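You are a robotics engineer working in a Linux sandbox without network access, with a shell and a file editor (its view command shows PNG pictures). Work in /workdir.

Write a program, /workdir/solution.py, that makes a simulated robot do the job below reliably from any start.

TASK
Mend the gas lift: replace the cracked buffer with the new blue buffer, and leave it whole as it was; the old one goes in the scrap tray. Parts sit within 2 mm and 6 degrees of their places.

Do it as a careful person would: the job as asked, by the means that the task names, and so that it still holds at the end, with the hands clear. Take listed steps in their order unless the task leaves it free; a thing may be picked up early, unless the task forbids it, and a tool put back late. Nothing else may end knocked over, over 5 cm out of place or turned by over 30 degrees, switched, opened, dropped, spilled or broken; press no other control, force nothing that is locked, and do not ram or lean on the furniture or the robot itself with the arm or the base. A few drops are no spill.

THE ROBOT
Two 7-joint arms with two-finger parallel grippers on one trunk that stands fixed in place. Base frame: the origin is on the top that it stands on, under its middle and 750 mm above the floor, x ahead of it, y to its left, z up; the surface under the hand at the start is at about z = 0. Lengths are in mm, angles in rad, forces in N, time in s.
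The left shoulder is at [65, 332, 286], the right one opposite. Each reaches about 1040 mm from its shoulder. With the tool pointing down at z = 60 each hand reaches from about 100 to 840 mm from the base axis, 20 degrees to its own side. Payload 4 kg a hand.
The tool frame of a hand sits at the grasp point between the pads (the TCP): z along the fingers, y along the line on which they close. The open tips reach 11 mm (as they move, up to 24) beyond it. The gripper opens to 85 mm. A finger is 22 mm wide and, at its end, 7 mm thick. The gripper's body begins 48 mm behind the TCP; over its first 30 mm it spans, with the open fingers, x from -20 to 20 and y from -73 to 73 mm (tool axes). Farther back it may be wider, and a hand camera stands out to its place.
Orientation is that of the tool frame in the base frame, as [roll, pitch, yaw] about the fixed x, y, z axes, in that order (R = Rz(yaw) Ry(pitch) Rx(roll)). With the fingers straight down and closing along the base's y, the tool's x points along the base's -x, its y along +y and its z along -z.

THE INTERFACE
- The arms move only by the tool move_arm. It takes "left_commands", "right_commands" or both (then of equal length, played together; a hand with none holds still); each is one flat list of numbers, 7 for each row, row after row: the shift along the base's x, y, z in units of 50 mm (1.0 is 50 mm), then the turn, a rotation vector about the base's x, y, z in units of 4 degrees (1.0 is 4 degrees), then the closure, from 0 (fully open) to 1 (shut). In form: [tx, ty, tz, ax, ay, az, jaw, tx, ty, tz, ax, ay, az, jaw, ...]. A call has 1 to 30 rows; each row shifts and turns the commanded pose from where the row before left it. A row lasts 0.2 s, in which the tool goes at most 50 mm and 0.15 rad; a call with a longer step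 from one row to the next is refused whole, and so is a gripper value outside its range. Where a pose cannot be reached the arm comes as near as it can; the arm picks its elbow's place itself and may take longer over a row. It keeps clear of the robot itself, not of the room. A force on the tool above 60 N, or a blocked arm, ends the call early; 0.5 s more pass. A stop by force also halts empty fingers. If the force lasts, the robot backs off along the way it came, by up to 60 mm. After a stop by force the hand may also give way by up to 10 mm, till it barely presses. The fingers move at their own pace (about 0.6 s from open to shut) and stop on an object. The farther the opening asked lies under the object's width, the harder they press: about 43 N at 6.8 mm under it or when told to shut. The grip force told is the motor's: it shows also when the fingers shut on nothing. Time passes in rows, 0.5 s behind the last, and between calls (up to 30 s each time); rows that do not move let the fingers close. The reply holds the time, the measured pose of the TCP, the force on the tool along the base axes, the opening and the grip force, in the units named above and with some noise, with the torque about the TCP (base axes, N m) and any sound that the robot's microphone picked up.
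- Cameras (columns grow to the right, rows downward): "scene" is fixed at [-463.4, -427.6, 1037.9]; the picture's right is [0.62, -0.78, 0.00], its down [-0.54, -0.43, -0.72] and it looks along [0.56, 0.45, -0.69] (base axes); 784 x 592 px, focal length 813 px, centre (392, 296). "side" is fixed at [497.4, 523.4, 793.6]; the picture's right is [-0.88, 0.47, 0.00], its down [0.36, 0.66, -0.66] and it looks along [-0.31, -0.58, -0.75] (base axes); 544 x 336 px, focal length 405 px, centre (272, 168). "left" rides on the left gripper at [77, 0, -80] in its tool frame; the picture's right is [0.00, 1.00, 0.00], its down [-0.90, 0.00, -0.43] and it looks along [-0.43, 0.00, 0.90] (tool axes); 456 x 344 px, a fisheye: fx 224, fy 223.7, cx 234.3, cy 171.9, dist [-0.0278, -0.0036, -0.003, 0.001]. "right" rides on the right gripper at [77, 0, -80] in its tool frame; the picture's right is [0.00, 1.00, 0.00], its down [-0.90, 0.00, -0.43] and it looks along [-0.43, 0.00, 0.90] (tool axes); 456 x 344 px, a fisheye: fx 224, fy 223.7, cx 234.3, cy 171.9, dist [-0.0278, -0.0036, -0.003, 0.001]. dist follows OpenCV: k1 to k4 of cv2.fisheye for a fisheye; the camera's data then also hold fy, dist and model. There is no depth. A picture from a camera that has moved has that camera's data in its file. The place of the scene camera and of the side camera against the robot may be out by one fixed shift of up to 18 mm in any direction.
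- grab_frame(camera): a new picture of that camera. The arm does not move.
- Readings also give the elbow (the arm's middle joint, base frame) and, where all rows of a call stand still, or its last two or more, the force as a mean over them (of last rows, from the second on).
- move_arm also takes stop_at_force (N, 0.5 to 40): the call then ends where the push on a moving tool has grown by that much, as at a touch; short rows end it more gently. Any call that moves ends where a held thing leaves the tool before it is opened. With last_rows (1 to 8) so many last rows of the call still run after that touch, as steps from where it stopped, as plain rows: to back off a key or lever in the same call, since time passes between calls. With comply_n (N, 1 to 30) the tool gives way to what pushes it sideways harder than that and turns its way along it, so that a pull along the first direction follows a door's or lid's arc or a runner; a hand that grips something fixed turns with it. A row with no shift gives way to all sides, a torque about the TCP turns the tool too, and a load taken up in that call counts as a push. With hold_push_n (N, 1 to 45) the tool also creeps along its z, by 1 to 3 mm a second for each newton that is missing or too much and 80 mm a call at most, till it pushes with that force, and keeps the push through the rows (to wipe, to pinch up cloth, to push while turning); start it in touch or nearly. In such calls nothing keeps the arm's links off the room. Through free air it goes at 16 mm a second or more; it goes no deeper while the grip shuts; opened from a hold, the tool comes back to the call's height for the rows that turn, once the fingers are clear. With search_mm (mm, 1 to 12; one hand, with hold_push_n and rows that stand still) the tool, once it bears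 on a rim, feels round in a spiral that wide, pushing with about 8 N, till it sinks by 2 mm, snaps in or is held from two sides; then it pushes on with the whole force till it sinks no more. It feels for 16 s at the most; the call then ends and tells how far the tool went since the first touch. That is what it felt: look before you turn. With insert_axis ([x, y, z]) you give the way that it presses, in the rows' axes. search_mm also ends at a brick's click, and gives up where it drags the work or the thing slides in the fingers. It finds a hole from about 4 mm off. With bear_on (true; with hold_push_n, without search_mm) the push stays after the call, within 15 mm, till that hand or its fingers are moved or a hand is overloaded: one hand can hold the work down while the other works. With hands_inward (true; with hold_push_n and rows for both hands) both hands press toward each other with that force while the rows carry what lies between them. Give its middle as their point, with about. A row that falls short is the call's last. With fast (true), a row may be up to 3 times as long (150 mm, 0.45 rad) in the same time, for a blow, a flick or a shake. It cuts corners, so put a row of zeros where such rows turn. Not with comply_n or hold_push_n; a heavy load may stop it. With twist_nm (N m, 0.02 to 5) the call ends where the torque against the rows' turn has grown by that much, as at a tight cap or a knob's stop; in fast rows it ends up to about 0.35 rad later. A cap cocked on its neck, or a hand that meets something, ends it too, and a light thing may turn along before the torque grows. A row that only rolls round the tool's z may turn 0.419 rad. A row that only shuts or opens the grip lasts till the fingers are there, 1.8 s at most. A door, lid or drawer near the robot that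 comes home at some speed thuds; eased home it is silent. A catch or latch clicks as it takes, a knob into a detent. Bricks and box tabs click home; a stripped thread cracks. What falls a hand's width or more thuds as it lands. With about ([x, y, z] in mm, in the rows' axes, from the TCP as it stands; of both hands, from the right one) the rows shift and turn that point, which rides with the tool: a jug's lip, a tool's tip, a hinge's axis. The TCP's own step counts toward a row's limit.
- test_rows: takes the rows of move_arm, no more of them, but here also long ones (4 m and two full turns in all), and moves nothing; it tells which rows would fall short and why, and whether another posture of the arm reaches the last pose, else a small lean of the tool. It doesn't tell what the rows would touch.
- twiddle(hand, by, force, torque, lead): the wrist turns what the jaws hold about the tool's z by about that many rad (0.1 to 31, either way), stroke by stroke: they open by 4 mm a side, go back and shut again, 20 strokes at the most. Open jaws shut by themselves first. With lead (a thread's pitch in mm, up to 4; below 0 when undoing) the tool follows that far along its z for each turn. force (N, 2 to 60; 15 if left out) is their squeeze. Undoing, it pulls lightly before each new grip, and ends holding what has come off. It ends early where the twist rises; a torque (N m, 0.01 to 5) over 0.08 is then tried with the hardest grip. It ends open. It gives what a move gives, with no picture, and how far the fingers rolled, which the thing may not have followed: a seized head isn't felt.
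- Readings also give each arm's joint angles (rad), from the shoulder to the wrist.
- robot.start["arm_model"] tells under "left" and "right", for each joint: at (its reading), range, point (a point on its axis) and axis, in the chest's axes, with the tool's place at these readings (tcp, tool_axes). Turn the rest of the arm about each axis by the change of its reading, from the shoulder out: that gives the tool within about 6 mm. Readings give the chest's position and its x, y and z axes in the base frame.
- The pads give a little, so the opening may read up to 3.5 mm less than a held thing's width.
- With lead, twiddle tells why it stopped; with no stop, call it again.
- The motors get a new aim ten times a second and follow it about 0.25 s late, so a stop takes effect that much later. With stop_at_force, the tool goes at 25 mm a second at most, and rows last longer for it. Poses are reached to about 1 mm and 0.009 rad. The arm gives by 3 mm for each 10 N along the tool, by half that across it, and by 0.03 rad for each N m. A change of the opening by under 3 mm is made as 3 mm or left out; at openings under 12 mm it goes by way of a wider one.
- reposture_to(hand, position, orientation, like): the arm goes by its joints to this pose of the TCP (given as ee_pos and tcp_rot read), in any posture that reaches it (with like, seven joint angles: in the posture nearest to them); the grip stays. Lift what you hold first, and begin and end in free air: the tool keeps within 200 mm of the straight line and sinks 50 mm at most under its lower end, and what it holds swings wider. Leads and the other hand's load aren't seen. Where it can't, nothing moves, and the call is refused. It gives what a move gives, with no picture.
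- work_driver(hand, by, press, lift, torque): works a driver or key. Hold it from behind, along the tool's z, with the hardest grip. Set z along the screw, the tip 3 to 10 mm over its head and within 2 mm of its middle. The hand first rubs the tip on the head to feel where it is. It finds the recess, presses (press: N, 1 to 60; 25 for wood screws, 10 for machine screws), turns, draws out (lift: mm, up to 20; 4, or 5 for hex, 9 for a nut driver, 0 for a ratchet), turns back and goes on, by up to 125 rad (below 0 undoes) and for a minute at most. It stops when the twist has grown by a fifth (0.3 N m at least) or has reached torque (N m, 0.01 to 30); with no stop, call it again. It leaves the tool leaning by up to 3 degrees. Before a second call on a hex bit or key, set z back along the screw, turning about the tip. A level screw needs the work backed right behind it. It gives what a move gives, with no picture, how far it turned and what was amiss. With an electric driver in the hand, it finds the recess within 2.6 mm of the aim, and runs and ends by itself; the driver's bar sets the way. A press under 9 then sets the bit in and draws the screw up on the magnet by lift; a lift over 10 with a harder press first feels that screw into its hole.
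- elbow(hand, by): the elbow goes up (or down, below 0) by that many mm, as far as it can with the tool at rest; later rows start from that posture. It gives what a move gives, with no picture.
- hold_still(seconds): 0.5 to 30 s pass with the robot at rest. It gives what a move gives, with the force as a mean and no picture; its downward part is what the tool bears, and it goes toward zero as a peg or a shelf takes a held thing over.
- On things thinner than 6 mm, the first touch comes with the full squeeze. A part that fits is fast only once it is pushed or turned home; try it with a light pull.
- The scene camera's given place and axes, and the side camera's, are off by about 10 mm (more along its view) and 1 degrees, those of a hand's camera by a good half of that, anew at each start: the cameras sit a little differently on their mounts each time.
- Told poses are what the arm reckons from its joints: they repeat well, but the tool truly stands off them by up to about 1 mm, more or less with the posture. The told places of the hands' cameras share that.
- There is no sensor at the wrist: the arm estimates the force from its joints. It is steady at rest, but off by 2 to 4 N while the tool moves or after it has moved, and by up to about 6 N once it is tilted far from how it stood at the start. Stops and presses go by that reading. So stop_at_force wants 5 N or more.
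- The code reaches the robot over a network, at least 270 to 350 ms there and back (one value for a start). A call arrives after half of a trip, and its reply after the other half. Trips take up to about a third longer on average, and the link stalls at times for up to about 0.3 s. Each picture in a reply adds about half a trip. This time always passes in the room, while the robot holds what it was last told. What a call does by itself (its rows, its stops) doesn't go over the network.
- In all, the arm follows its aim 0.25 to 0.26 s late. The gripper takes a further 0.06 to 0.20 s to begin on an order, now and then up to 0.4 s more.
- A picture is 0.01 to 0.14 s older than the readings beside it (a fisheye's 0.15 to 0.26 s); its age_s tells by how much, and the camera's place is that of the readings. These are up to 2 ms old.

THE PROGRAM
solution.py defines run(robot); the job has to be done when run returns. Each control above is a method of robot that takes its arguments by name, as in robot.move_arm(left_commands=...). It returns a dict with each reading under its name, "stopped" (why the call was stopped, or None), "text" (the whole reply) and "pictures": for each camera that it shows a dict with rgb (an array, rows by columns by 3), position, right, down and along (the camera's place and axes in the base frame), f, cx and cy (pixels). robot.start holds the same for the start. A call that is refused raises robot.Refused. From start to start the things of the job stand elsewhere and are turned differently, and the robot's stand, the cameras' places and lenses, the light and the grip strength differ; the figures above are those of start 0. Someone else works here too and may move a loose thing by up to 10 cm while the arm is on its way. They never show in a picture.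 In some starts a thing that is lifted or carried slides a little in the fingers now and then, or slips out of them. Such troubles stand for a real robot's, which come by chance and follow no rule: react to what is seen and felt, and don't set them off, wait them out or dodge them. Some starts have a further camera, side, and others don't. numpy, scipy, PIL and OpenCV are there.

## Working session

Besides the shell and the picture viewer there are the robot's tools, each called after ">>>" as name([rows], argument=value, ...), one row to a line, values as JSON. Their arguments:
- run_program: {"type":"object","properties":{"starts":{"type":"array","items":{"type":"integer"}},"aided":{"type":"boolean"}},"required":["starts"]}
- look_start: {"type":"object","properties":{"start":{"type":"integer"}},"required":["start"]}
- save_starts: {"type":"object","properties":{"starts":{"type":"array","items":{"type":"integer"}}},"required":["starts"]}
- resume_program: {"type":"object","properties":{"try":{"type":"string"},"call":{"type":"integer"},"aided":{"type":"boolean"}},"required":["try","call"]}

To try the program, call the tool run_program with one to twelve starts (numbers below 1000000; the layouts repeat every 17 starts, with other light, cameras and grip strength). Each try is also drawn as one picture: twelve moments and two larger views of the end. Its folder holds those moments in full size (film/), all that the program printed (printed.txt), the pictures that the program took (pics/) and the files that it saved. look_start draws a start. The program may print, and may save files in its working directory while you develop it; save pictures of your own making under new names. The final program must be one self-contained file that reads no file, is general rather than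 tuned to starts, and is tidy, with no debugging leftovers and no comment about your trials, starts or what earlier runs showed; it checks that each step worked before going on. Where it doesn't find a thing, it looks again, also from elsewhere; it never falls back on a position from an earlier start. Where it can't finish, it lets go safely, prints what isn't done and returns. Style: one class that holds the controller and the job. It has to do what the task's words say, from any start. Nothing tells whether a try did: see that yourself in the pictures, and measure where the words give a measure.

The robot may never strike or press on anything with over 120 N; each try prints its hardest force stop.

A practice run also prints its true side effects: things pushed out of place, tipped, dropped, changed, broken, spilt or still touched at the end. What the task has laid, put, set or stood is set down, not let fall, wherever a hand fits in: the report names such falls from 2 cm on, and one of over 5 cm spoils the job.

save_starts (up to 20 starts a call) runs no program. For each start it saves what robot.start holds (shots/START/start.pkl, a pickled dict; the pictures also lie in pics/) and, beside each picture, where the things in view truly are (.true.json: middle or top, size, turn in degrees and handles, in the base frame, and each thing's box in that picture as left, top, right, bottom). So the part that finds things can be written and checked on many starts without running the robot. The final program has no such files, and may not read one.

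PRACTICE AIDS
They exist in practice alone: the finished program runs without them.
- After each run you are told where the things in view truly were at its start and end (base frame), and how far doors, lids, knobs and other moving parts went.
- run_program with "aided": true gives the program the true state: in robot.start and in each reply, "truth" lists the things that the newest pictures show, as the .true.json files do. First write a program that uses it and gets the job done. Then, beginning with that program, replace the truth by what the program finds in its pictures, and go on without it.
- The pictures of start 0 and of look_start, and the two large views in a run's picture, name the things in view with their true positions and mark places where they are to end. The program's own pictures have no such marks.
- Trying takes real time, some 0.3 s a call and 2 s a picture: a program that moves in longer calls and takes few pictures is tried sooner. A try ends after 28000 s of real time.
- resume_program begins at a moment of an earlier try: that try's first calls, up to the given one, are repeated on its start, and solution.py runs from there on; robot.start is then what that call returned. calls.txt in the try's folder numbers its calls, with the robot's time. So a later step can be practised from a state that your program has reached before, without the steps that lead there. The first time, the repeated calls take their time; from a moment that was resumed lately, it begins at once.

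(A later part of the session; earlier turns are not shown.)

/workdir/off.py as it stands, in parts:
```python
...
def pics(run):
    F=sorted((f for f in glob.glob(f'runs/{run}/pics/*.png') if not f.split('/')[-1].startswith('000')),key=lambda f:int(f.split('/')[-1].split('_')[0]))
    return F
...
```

>>> run_program(starts=[81,82,83,84,85,86,87,88,89,90,91,92], aided=false)

```text
start 81: the program ran to its end; ended at 934 s after 496 calls; force stops 0; side effects: none; picture: runs/068_start81/film.png
truly, at the start (base frame, mm): gas lift stand middle [303.0, 297.0, 105.0], turned -121.0 degrees; blue buffer middle [114.0, 84.0, 18.0], turned -51.0 degrees; outer tube middle [303.0, 297.0, 130.0], turned -121.0 degrees; thrust washer middle [303.0, 297.0, 197.0], turned -121.0 degrees; retaining cap middle [303.0, 297.0, 206.0], turned -121.0 degrees; scrap top [457.0, 367.0, 4.0], turned -133.0 degrees; gas lift leaflet middle [575.0, 85.0, 133.0], turned -126.0 degrees; scrap tray middle [457.0, 367.0, 15.0], turned -133.0 degrees
truly, at the end (base frame, mm): gas lift stand middle [303.0, 297.0, 105.0], turned -121.0 degrees; blue buffer middle [302.0, 297.0, 171.0], turned -56.0 degrees; outer tube middle [303.0, 297.0, 130.0], turned -117.0 degrees; thrust washer middle [303.0, 297.0, 197.0], turned -117.0 degrees; retaining cap middle [303.0, 297.0, 206.0], turned -104.0 degrees; cracked buffer middle [463.0, 372.0, 13.0], turned -119.0 degrees; scrap top [457.0, 367.0, 4.0], turned -133.0 degrees; scrap tray middle [457.0, 367.0, 15.0], turned -133.0 degrees; peg board middle [186.0, 101.0, 13.0], turned -122.0 degrees; gas lift leaflet middle [575.0, 85.0, 133.0], turned -126.0 degrees
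Trying again because the cap slipped out of the fingers.
Trying again because the upper washer slipped out of the fingers.
Trying again because the upper washer was not gripped.
The gas lift is mended.

start 82: the program ran to its end; ended at 523 s after 259 calls; force stops 0; side effects: none; picture: runs/068_start82/film.png
truly, at the start (base frame, mm): gas lift stand middle [269.0, -96.0, 105.0], turned -81.0 degrees; blue buffer middle [319.0, -329.0, 18.0], turned 93.0 degrees; outer tube middle [269.0, -96.0, 130.0], turned -81.0 degrees; thrust washer middle [269.0, -96.0, 197.0], turned -81.0 degrees; retaining cap middle [269.0, -96.0, 206.0], turned -81.0 degrees; scrap top [254.0, 78.0, 4.0], turned -98.0 degrees; scrap tray middle [254.0, 78.0, 15.0], turned -98.0 degrees; gas lift leaflet middle [596.0, -46.0, 133.0], turned -87.0 degrees; peg board middle [295.0, -290.0, 13.0], turned -90.0 degrees
truly, at the end (base frame, mm): gas lift stand middle [269.0, -96.0, 105.0], turned -81.0 degrees; blue buffer middle [269.0, -95.0, 171.0], turned 93.0 degrees; outer tube middle [269.0, -96.0, 130.0], turned -80.0 degrees; thrust washer middle [269.0, -96.0, 197.0], turned -80.0 degrees; retaining cap middle [269.0, -96.0, 206.0], turned -78.0 degrees; cracked buffer middle [251.0, 80.0, 13.0], turned -81.0 degrees; scrap top [254.0, 78.0, 4.0], turned -98.0 degrees; scrap tray middle [254.0, 78.0, 15.0], turned -98.0 degrees; peg board middle [295.0, -290.0, 13.0], turned -90.0 degrees; gas lift leaflet middle [596.0, -46.0, 133.0], turned -87.0 degrees
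The gas lift is mended.

start 83: the program ran to its end; ended at 591 s after 302 calls; force stops 0; side effects: none; picture: runs/068_start83/film.png
truly, at the start (base frame, mm): gas lift stand middle [342.0, 82.0, 105.0], turned -89.0 degrees; blue buffer middle [308.0, -148.0, 18.0], turned 26.0 degrees; outer tube middle [342.0, 82.0, 130.0], turned -89.0 degrees; thrust washer middle [342.0, 82.0, 197.0], turned -89.0 degrees; retaining cap middle [342.0, 82.0, 206.0], turned -89.0 degrees; scrap top [221.0, 242.0, 4.0], turned -75.0 degrees; gas lift leaflet middle [537.0, 138.0, 133.0], turned -93.0 degrees; peg board middle [295.0, -140.0, 13.0], turned -90.0 degrees
truly, at the end (base frame, mm): gas lift stand middle [342.0, 82.0, 105.0], turned -89.0 degrees; blue buffer middle [342.0, 82.0, 171.0], turned 37.0 degrees; thrust washer middle [342.0, 82.0, 181.0], turned -90.0 degrees; ball bearing middle [342.0, 82.0, 185.0], turned -89.0 degrees; thrust washer middle [349.0, -210.0, 19.0], turned -74.0 degrees; outer tube middle [182.0, 82.0, 66.0], turned -89.0 degrees; thrust washer middle [355.0, -142.0, 19.0], turned -89.0 degrees; retaining cap middle [359.0, -205.0, 16.0], turned -89.0 degrees; cracked buffer middle [225.0, 244.0, 13.0], turned -89.0 degrees; scrap top [221.0, 242.0, 4.0], turned -75.0 degrees; gas lift leaflet middle [537.0, 138.0, 133.0], turned -93.0 degrees; scrap tray middle [221.0, 242.0, 15.0], turned -75.0 degrees; peg board middle [295.0, -140.0, 13.0], turned -90.0 degrees; orange work t-shirt middle [183.0, 642.0, 44.0], its own corners (two of the hem, then the upper outer ends) [[191.0, 548.0, 3.0], [165.0, 652.0, 2.0], [311.0, 561.0, 12.0], [123.0, 573.0, 1.0]], the middle of its top edge [215.0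, 752.0, 5.0], 12% lying open
Trying again because the upper washer is not where it was.
Trying again because the upper washer is not where it was.
Trying again because the upper washer is not where it was.
Trying again because the upper washer is not where it was.
Trying again because the upper washer is not where it was.
Trying again because the upper washer is not where it was.
Trying again because the upper washer is not where it was.
Trying again because the upper washer is not where it was.
Stopped because all tries with the upper washer have failed. Not done: fit the upper washer, fit the tube, fit the top washer, fit the cap.

start 84: the program ran to its end; ended at 531 s after 263 calls; force stops 0; side effects: none; picture: runs/068_start84/film.png
truly, at the start (base frame, mm): gas lift stand middle [289.0, -266.0, 105.0], turned -45.0 degrees; blue buffer middle [487.0, -374.0, 18.0], turned 91.0 degrees; outer tube middle [289.0, -266.0, 130.0], turned -45.0 degrees; thrust washer middle [289.0, -266.0, 197.0], turned -45.0 degrees; retaining cap middle [289.0, -266.0, 206.0], turned -45.0 degrees; scrap top [176.0, -171.0, 4.0], turned -43.0 degrees; gas lift leaflet middle [604.0, -70.0, 133.0], turned -56.0 degrees
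truly, at the end (base frame, mm): gas lift stand middle [289.0, -266.0, 105.0], turned -45.0 degrees; blue buffer middle [289.0, -266.0, 171.0], turned 67.0 degrees; outer tube middle [289.0, -266.0, 130.0], turned -46.0 degrees; thrust washer middle [289.0, -267.0, 197.0], turned -46.0 degrees; retaining cap middle [289.0, -266.0, 206.0], turned -46.0 degrees; cracked buffer middle [175.0, -171.0, 13.0], turned -58.0 degrees; scrap top [176.0, -171.0, 4.0], turned -43.0 degrees; scrap tray middle [176.0, -171.0, 15.0], turned -43.0 degrees; peg board middle [457.0, -365.0, 13.0], turned -41.0 degrees; gas lift leaflet middle [604.0, -70.0, 133.0], turned -56.0 degrees
The gas lift is mended.

start 85: the program ran to its end; ended at 817 s after 430 calls; force stops 0; side effects: none; picture: runs/068_start85/film.png
truly, at the start (base frame, mm): gas lift stand middle [309.0, 57.0, 105.0], turned -92.0 degrees; blue buffer middle [189.0, -187.0, 18.0], turned 158.0 degrees; outer tube middle [309.0, 57.0, 130.0], turned -92.0 degrees; thrust washer middle [309.0, 57.0, 197.0], turned -92.0 degrees; retaining cap middle [309.0, 57.0, 206.0], turned -92.0 degrees; scrap top [188.0, 229.0, 4.0], turned -104.0 degrees; gas lift leaflet middle [530.0, -26.0, 133.0], turned -100.0 degrees; scrap tray middle [188.0, 229.0, 15.0], turned -104.0 degrees
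truly, at the end (base frame, mm): gas lift stand middle [309.0, 57.0, 105.0], turned -92.0 degrees; blue buffer middle [309.0, 57.0, 171.0], turned 158.0 degrees; outer tube middle [308.0, 57.0, 130.0], turned -167.0 degrees; thrust washer middle [309.0, 58.0, 197.0], turned -91.0 degrees; retaining cap middle [309.0, 57.0, 206.0], turned -88.0 degrees; cracked buffer middle [181.0, 232.0, 13.0], turned 118.0 degrees; scrap top [185.0, 231.0, 4.0], turned -107.0 degrees; gas lift leaflet middle [530.0, -26.0, 133.0], turned -100.0 degrees; peg board middle [253.0, -142.0, 13.0], turned -89.0 degrees; scrap tray middle [185.0, 231.0, 15.0], turned -107.0 degrees; orange work t-shirt middle [133.0, 642.0, 44.0], its own corners (two of the hem, then the upper outer ends) [[141.0, 548.0, 3.0], [115.0, 652.0, 2.0], [261.0, 561.0, 12.0], [73.0, 573.0, 1.0]], the middle of its top edge [165.0, 752.0, 5.0], 12% lying open
Trying again because the cracked buffer slipped out of the fingers.
Trying again because the tube slipped out of the fingers.
The gas lift is mended.

start 86: the program ran to its end; ended at 518 s after 257 calls; force stops 0; side effects: none; picture: runs/068_start86/film.png
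truly, at the start (base frame, mm): gas lift stand middle [327.0, -82.0, 105.0], turned -76.0 degrees; blue buffer middle [294.0, -322.0, 18.0], turned -61.0 degrees; outer tube middle [327.0, -82.0, 130.0], turned -76.0 degrees; thrust washer middle [327.0, -82.0, 197.0], turned -76.0 degrees; retaining cap middle [327.0, -82.0, 206.0], turned -76.0 degrees; scrap top [229.0, 87.0, 4.0], turned -78.0 degrees; peg board middle [271.0, -286.0, 13.0], turned -91.0 degrees; gas lift leaflet middle [583.0, -39.0, 133.0], turned -79.0 degrees; scrap tray middle [229.0, 87.0, 15.0], turned -78.0 degrees
truly, at the end (base frame, mm): gas lift stand middle [327.0, -82.0, 105.0], turned -76.0 degrees; blue buffer middle [326.0, -82.0, 171.0], turned -61.0 degrees; outer tube middle [326.0, -82.0, 130.0], turned -75.0 degrees; thrust washer middle [326.0, -82.0, 197.0], turned -76.0 degrees; retaining cap middle [327.0, -82.0, 206.0], turned -76.0 degrees; cracked buffer middle [226.0, 84.0, 13.0], turned -76.0 degrees; scrap top [229.0, 87.0, 4.0], turned -78.0 degrees; gas lift leaflet middle [583.0, -39.0, 133.0], turned -79.0 degrees; scrap tray middle [229.0, 87.0, 15.0], turned -78.0 degrees; peg board middle [271.0, -286.0, 13.0], turned -91.0 degrees
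The gas lift is mended.

start 87: the program ran to its end; ended at 574 s after 266 calls; force stops 0; side effects: none; picture: runs/068_start87/film.png
truly, at the start (base frame, mm): gas lift stand middle [225.0, 288.0, 105.0], turned -137.0 degrees; blue buffer middle [69.0, 78.0, 18.0], turned -121.0 degrees; outer tube middle [225.0, 288.0, 130.0], turned -137.0 degrees; thrust washer middle [225.0, 288.0, 197.0], turned -137.0 degrees; retaining cap middle [225.0, 288.0, 206.0], turned -137.0 degrees; scrap top [378.0, 390.0, 4.0], turned -108.0 degrees; gas lift leaflet middle [443.0, 19.0, 133.0], turned -144.0 degrees; scrap tray middle [378.0, 390.0, 15.0], turned -108.0 degrees; peg board middle [145.0, 81.0, 13.0], turned -135.0 degrees
truly, at the end (base frame, mm): gas lift stand middle [225.0, 288.0, 105.0], turned -137.0 degrees; blue buffer middle [225.0, 288.0, 171.0], turned -109.0 degrees; outer tube middle [226.0, 288.0, 130.0], turned -139.0 degrees; thrust washer middle [226.0, 288.0, 197.0], turned -111.0 degrees; retaining cap middle [225.0, 288.0, 206.0], turned -139.0 degrees; cracked buffer middle [379.0, 393.0, 13.0], turned -137.0 degrees; scrap top [378.0, 390.0, 4.0], turned -108.0 degrees; scrap tray middle [378.0, 390.0, 15.0], turned -108.0 degrees; peg board middle [145.0, 82.0, 13.0], turned -135.0 degrees; gas lift leaflet middle [443.0, 19.0, 133.0], turned -144.0 degrees
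The gas lift is mended.

start 88: the program ran to its end; ended at 649 s after 338 calls; force stops 0; side effects: none; picture: runs/068_start88/film.png
truly, at the start (base frame, mm): gas lift stand middle [244.0, -93.0, 105.0], turned -74.0 degrees; blue buffer middle [225.0, -359.0, 18.0], turned 61.0 degrees; outer tube middle [244.0, -93.0, 130.0], turned -74.0 degrees; thrust washer middle [244.0, -93.0, 197.0], turned -74.0 degrees; retaining cap middle [244.0, -93.0, 206.0], turned -74.0 degrees; scrap top [256.0, 92.0, 4.0], turned -94.0 degrees; scrap tray middle [256.0, 92.0, 15.0], turned -94.0 degrees; peg board middle [295.0, -290.0, 13.0], turned -90.0 degrees; gas lift leaflet middle [588.0, -176.0, 133.0], turned -97.0 degrees
truly, at the end (base frame, mm): gas lift stand middle [244.0, -93.0, 105.0], turned -74.0 degrees; blue buffer middle [243.0, -93.0, 171.0], turned 48.0 degrees; thrust washer middle [243.0, -93.0, 181.0], turned -74.0 degrees; ball bearing middle [243.0, -93.0, 185.0], turned -74.0 degrees; thrust washer middle [234.0, -220.0, 10.0], turned -74.0 degrees; outer tube middle [401.0, -13.0, 66.0], turned -74.0 degrees; thrust washer middle [355.0, -289.0, 19.0], turned -74.0 degrees; retaining cap middle [266.0, -278.0, 16.0], turned -74.0 degrees; cracked buffer middle [250.0, 93.0, 13.0], turned -74.0 degrees; scrap top [256.0, 92.0, 4.0], turned -94.0 degrees; scrap tray middle [256.0, 92.0, 15.0], turned -94.0 degrees; peg board middle [295.0, -290.0, 13.0], turned -90.0 degrees; gas lift leaflet middle [588.0, -176.0, 133.0], turned -97.0 degrees
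Trying again because the upper washer was not gripped.
Trying again because the upper washer was not gripped.
Trying again because the upper washer was not gripped.
Trying again because the upper washer was not gripped.
Trying again because the upper washer was not gripped.
Trying again because the upper washer was not gripped.
Trying again because the upper washer was not gripped.
Trying again because the upper washer was not gripped.
Stopped because all tries with the upper washer have failed. Not done: fit the upper washer, fit the tube, fit the top washer, fit the cap.

start 89: the program ran to its end; ended at 531 s after 258 calls; force stops 0; side effects: none; picture: runs/068_start89/film.png
truly, at the start (base frame, mm): gas lift stand middle [389.0, -167.0, 105.0], turned -33.0 degrees; blue buffer middle [472.0, -416.0, 18.0], turned -71.0 degrees; outer tube middle [389.0, -167.0, 130.0], turned -33.0 degrees; thrust washer middle [389.0, -167.0, 197.0], turned -33.0 degrees; retaining cap middle [389.0, -167.0, 206.0], turned -33.0 degrees; scrap top [203.0, -123.0, 4.0], turned -38.0 degrees; gas lift leaflet middle [525.0, 16.0, 133.0], turned -43.0 degrees
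truly, at the end (base frame, mm): gas lift stand middle [389.0, -167.0, 105.0], turned -33.0 degrees; blue buffer middle [389.0, -167.0, 171.0], turned -95.0 degrees; outer tube middle [389.0, -167.0, 130.0], turned -28.0 degrees; thrust washer middle [390.0, -167.0, 197.0], turned -33.0 degrees; retaining cap middle [389.0, -167.0, 206.0], turned -33.0 degrees; cracked buffer middle [201.0, -120.0, 13.0], turned -21.0 degrees; scrap top [203.0, -123.0, 4.0], turned -38.0 degrees; gas lift leaflet middle [525.0, 16.0, 133.0], turned -43.0 degrees; scrap tray middle [203.0, -123.0, 15.0], turned -38.0 degrees; peg board middle [485.0, -350.0, 13.0], turned -45.0 degrees
The gas lift is mended.

start 90: the program ran to its end; ended at 985 s after 511 calls; force stops 0; side effects: none; picture: runs/068_start90/film.png
truly, at the start (base frame, mm): gas lift stand middle [179.0, 119.0, 105.0], turned -111.0 degrees; blue buffer middle [231.0, -175.0, 18.0], turned 152.0 degrees; outer tube middle [179.0, 119.0, 130.0], turned -111.0 degrees; thrust washer middle [179.0, 119.0, 197.0], turned -111.0 degrees; retaining cap middle [179.0, 119.0, 206.0], turned -111.0 degrees; scrap top [276.0, 282.0, 4.0], turned -90.0 degrees; gas lift leaflet middle [563.0, 48.0, 133.0], turned -96.0 degrees; peg board middle [295.0, -90.0, 13.0], turned -90.0 degrees; orange work t-shirt middle [183.0, 692.0, 44.0], its own corners (two of the hem, then the upper outer ends) [[191.0, 598.0, 3.0], [165.0, 702.0, 2.0], [311.0, 611.0, 12.0], [123.0, 623.0, 1.0]], the middle of its top edge [215.0, 802.0, 5.0], 12% lying open
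truly, at the end (base frame, mm): gas lift stand middle [179.0, 119.0, 105.0], turned -111.0 degrees; blue buffer middle [179.0, 119.0, 171.0], turned 153.0 degrees; outer tube middle [178.0, 119.0, 130.0], turned -152.0 degrees; thrust washer middle [178.0, 119.0, 197.0], turned -116.0 degrees; retaining cap middle [179.0, 119.0, 206.0], turned -115.0 degrees; cracked buffer middle [270.0, 284.0, 13.0], turned -111.0 degrees; scrap top [277.0, 282.0, 4.0], turned -90.0 degrees; scrap tray middle [277.0, 282.0, 15.0], turned -90.0 degrees; peg board middle [293.0, -93.0, 13.0], turned -91.0 degrees; gas lift leaflet middle [571.0, 46.0, 133.0], turned -96.0 degrees
Trying again because the tube slipped out of the fingers.
Trying again because the tube slipped out of the fingers.
Trying again because the tube slipped out of the fingers.
The gas lift is mended.

start 91: the program ran to its end; ended at 525 s after 258 calls; force stops 0; side effects: none; picture: runs/068_start91/film.png
truly, at the start (base frame, mm): gas lift stand middle [320.0, 109.0, 105.0], turned -78.0 degrees; blue buffer middle [258.0, -165.0, 18.0], turned 129.0 degrees; outer tube middle [320.0, 109.0, 130.0], turned -78.0 degrees; thrust washer middle [320.0, 109.0, 197.0], turned -78.0 degrees; retaining cap middle [320.0, 109.0, 206.0], turned -78.0 degrees; scrap top [227.0, 292.0, 4.0], turned -75.0 degrees; gas lift leaflet middle [575.0, 65.0, 133.0], turned -86.0 degrees
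truly, at the end (base frame, mm): gas lift stand middle [320.0, 109.0, 105.0], turned -78.0 degrees; blue buffer middle [320.0, 108.0, 171.0], turned 128.0 degrees; outer tube middle [320.0, 109.0, 130.0], turned -79.0 degrees; thrust washer middle [320.0, 109.0, 197.0], turned -79.0 degrees; retaining cap middle [320.0, 109.0, 206.0], turned -79.0 degrees; cracked buffer middle [229.0, 296.0, 13.0], turned -79.0 degrees; scrap top [227.0, 293.0, 4.0], turned -75.0 degrees; gas lift leaflet middle [575.0, 65.0, 133.0], turned -86.0 degrees; peg board middle [315.0, -89.0, 13.0], turned -92.0 degrees; scrap tray middle [227.0, 293.0, 15.0], turned -75.0 degrees
The gas lift is mended.

start 92: the program ran to its end; ended at 622 s after 317 calls; force stops 0; side effects: none; picture: runs/068_start92/film.png
truly, at the start (base frame, mm): gas lift stand middle [294.0, -257.0, 105.0], turned -61.0 degrees; blue buffer middle [441.0, -388.0, 18.0], turned -149.0 degrees; outer tube middle [294.0, -257.0, 130.0], turned -61.0 degrees; thrust washer middle [294.0, -257.0, 197.0], turned -61.0 degrees; retaining cap middle [294.0, -257.0, 206.0], turned -61.0 degrees; scrap top [208.0, -98.0, 4.0], turned -66.0 degrees; gas lift leaflet middle [552.0, -42.0, 133.0], turned -54.0 degrees; peg board middle [475.0, -364.0, 13.0], turned -44.0 degrees; scrap tray middle [208.0, -98.0, 15.0], turned -66.0 degrees
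truly, at the end (base frame, mm): gas lift stand middle [294.0, -257.0, 105.0], turned -61.0 degrees; blue buffer middle [294.0, -257.0, 171.0], turned 171.0 degrees; outer tube middle [294.0, -258.0, 130.0], turned -61.0 degrees; thrust washer middle [294.0, -257.0, 197.0], turned -61.0 degrees; retaining cap middle [294.0, -257.0, 206.0], turned -62.0 degrees; cracked buffer middle [211.0, -100.0, 13.0], turned -24.0 degrees; scrap top [208.0, -98.0, 4.0], turned -66.0 degrees; scrap tray middle [208.0, -98.0, 15.0], turned -66.0 degrees; peg board middle [475.0, -364.0, 13.0], turned -45.0 degrees; gas lift leaflet middle [552.0, -42.0, 133.0], turned -54.0 degrees
Trying again because the new buffer is not where it was.
The gas lift is mended.
```

```bash
cd /workdir; cp solution.py final_v13.py; cp core.py core_v13.py; ls runs/068_start83 runs/068_start83/film; ls runs/068_start83/pics | tail -50; wc -l runs/068_start83/calls.txt; sed -n 1,5p runs/068_start83/calls.txt | cut -c1-300; cat pdrop.py p18h.py p19.py | head -120
```

```text
runs/068_start83:
calls.txt
film
film.png
pics
printed.txt
solution.py

runs/068_start83/film:
00_0s.png
01_21s.png
02_47s.png
03_73s.png
04_97s.png
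05_133s.png
06_185s.png
07_234s.png
08_299s.png
09_374s.png
10_473s.png
11_591s.png
212_right.json
212_right.png
218_right.json
218_right.png
227_right.json
227_right.png
231_right.json
231_right.png
236_right.json
236_right.png
245_right.json
245_right.png
249_right.json
249_right.png
254_right.json
254_right.png
261_right.json
261_right.png
265_right.json
265_right.png
270_right.json
270_right.png
277_right.json
277_right.png
282_right.json
282_right.png
286_right.json
286_right.png
293_right.json
293_right.png
298_right.json
298_right.png
302_right.json
302_right.png
309_right.json
309_right.png
314_right.json
314_right.png
318_right.json
318_right.png
325_right.json
325_right.png
330_right.json
330_right.png
334_right.json
334_right.png
341_right.json
341_right.png
346_right.json
346_right.png
302 runs/068_start83/calls.txt
1 0.7 s test_rows
2 5.9 s move_arm
3 6.3 s test_rows
4 6.5 s test_rows
5 9.8 s move_arm
NAMES={'new buffer':'blue buffer','cracked buffer':'cracked buffer','cap':'retaining cap','tube':'outer tube','bearing':'ball bearing'}
class _Spy(_Counting):
    truth=()
    def __getattr__(self,name):
        def call(**kw):
            self.calls+=1; r=getattr(self.inner,name)(**kw)
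            if name=='grab_frame': self.truth=r.get('truth',[])
            return r
        return call
class _Drop(_Dev):
    drop=None; until=None
    def spy(self):
        c=self.robot.calls; st=self.robot.start; self.robot=_Spy(self.robot.inner); self.robot.calls=c; self.robot.start=st
    def told(self,part): return [(np.round(t['centre'],1).tolist(),t['tilt']) for t in self.robot.truth if t['name']==NAMES.get(part.name,'thrust washer')]
    def examine(self,part,site,least):
        super().examine(part,site,least)
        self.dev('EXAM',part.name,self.where(site),'->',*((self.middle(part),part.axis) if part.site else (None,)),'TRUE',self.told(part))
    def wants_drop(self,part): return False
    def travel(self,goal,gently=False):
        if self.held and self.wants_drop(self.held):
            way=self.steps(self.route(self.aim,goal,self.hang),35)+[goal]*3
            k=int(self.random.uniform(.1,.8)*len(way)); way=way[:k+5]
            if len(way)>30: self.play(way[:-30]); k-=len(way)-30; way=way[-30:]
            rows=self.rows(way)
            for r in rows[max(k-1,0):]: r[6]=1-(self.grip.width+12)/85
            self.drive(rows+[[0]*6+self.rows([self.aim])[0][6:]]*0); self.aim=way[-1].copy(); self.axes=tool_axes(self.aim); self.follow_tool()
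            self.set_jaws(*[self.opening]*5); self.dev('DROP',self.held.name,way[min(k+1,len(way)-1)]); self.check_grip()
        super().travel(goal,gently)
    def next_step(self):
        if self.until and self.until(): return None
        return super().next_step()
    def settled(self): return not self.held and all(p.site and not p.stray and not self.is_tipped(p) and not self.is_flat(p,p.site) for p in self.parts)
class _P(_Drop):
    victim=None; count=0
    def wants_drop(self,part):
        if self.victim and part.name.startswith(self.victim[0]):
            self.count+=1
            return self.count==self.victim[1]
        return False
def run(robot):
    j=resume(robot,*FROM,_P); j.spy(); j.victim=None; j.map_table()
    j.until=lambda: j.is_seat(j.new_buffer.site)
    try: j.mend()
    except RuntimeError as e: print(e)
    j.dev('END')
```

View /workdir/runs/068_start83/film.png

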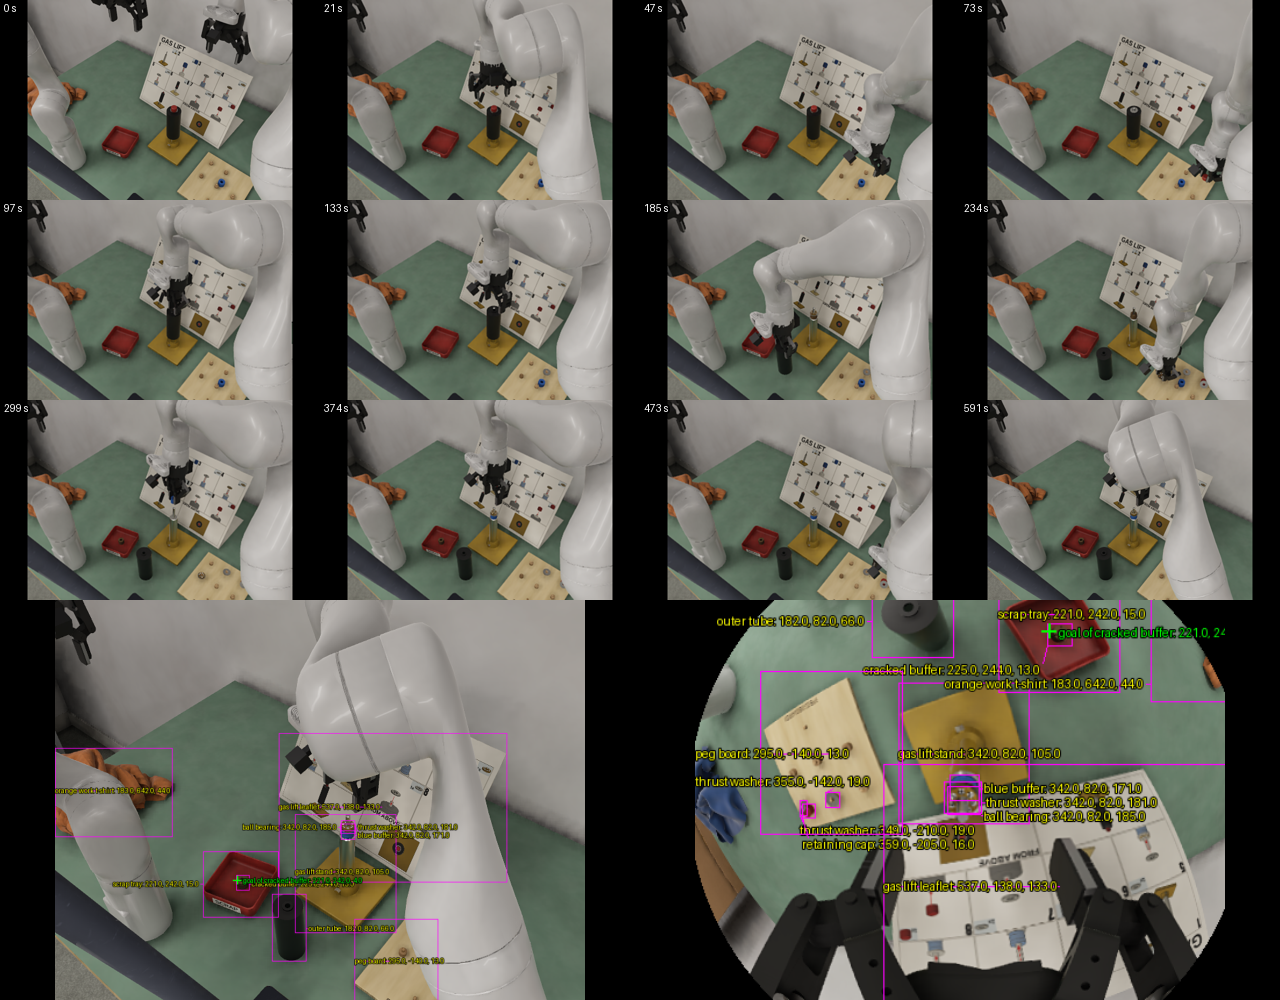

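View /workdir/runs/068_start88/film.png

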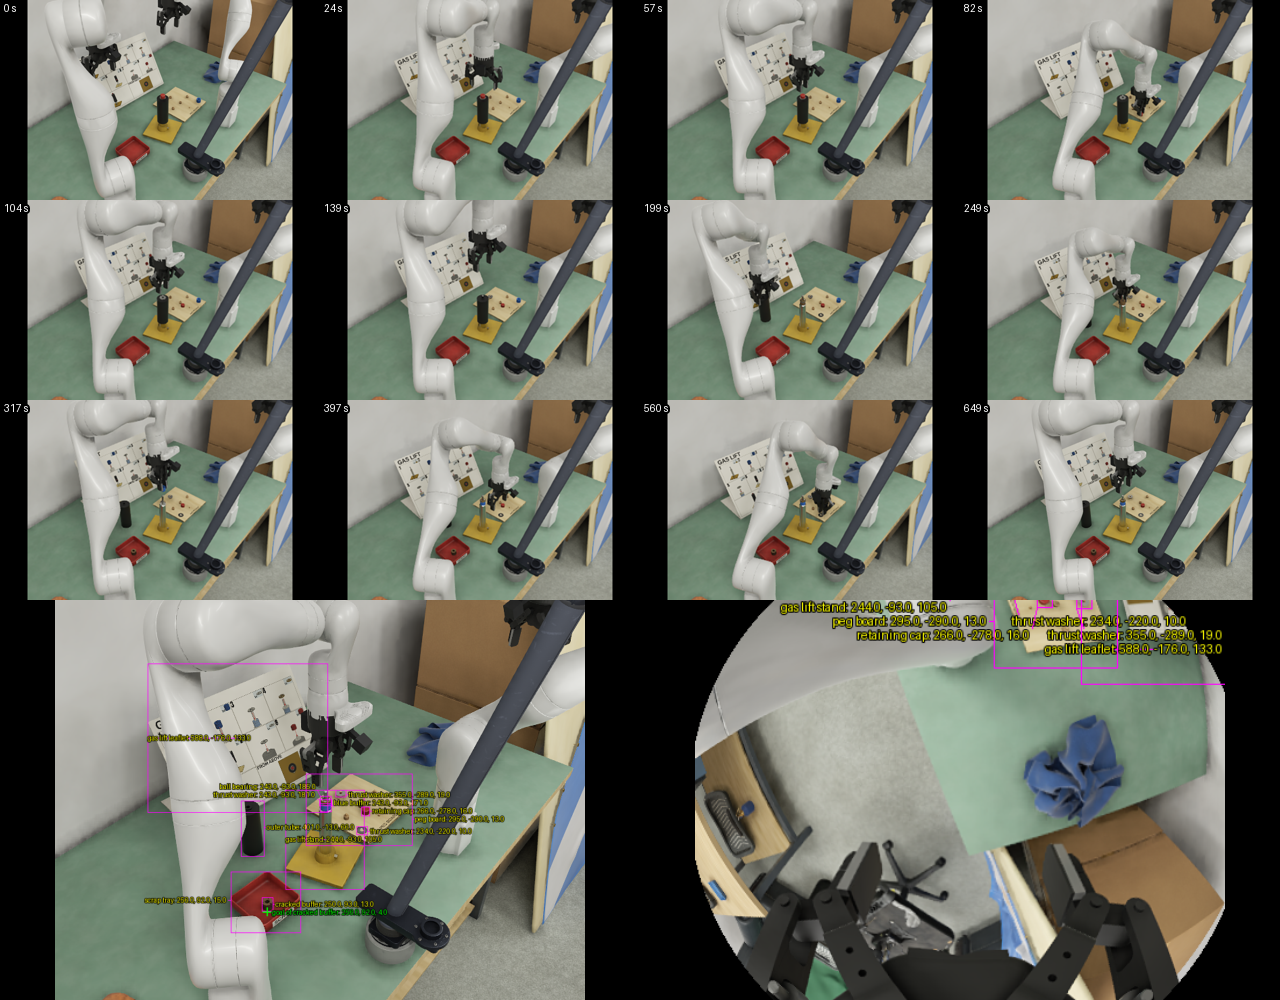

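```bash
cd /workdir && cat > mont.py <<'E'
import sys,glob,cv2,numpy as np,os
d=sys.argv[1]; a,b=int(sys.argv[2]),int(sys.argv[3]); out=sys.argv[4]
fs=[f for f in sorted(glob.glob(d+'/pics/*.png')) if a<=int(os.path.basename(f)[:3])<=b]
ims=[]
for f in fs:
    im=cv2.imread(f)
    if im.shape[1]!=456: continue
    im=cv2.resize(im[90:270,134:334],None,fx=1.6,fy=1.6,interpolation=cv2.INTER_CUBIC)
    cv2.putText(im,os.path.basename(f)[:3],(3,16),0,.6,(0,255,255),2); ims.append(im)
while len(ims)%5: ims.append(ims[0]*0)
cv2.imwrite(out,np.vstack([np.hstack(ims[i:i+5]) for i in range(0,len(ims),5)])); print(len(fs))
E
ls runs/068_start83/pics/*.png | xargs -n1 basename | tr '\n' ' '; echo; ls runs/068_start88/pics/*.png | xargs -n1 basename| tr '\n' ' '; python3 mont.py runs/068_start83 45 150 m83.png; python3 mont.py runs/068_start88 45 160 m88.png
```

```text
000_left.png 000_right.png 000_scene.png 000_side.png 007_right.png 012_right.png 017_right.png 022_right.png 027_right.png 032_right.png 036_right.png 042_right.png 047_right.png 058_right.png 064_right.png 070_right.png 080_right.png 086_right.png 091_right.png 103_right.png 109_right.png 113_right.png 123_right.png 129_right.png 133_right.png 138_right.png 145_right.png 149_right.png 155_right.png 159_right.png 168_right.png 174_right.png 179_right.png 188_right.png 193_right.png 198_right.png 207_right.png 212_right.png 218_right.png 227_right.png 231_right.png 236_right.png 245_right.png 249_right.png 254_right.png 261_right.png 265_right.png 270_right.png 277_right.png 282_right.png 286_right.png 293_right.png 298_right.png 302_right.png 309_right.png 314_right.png 318_right.png 325_right.png 330_right.png 334_right.png 341_right.png 346_right.png 
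000_left.png 000_right.png 000_scene.png 000_side.png 008_left.png 013_left.png 018_left.png 022_left.png 027_left.png 032_left.png 037_left.png 043_left.png 048_left.png 058_left.png 071_left.png 076_left.png 081_left.png 091_left.png 097_left.png 102_left.png 113_left.png 120_left.png 124_left.png 134_left.png 140_left.png 144_left.png 149_left.png 156_left.png 160_left.png 166_left.png 170_left.png 179_left.png 185_left.png 191_left.png 200_left.png 205_left.png 210_left.png 218_left.png 224_left.png 228_left.png 239_left.png 244_left.png 249_left.png 260_left.png 264_left.png 269_left.png 280_left.png 284_left.png 290_left.png 300_left.png 305_left.png 310_left.png 321_left.png 325_left.png 330_left.png 341_left.png 345_left.png 351_left.png 361_left.png 365_left.png 371_left.png 381_left.png 386_left.png 16
17
```

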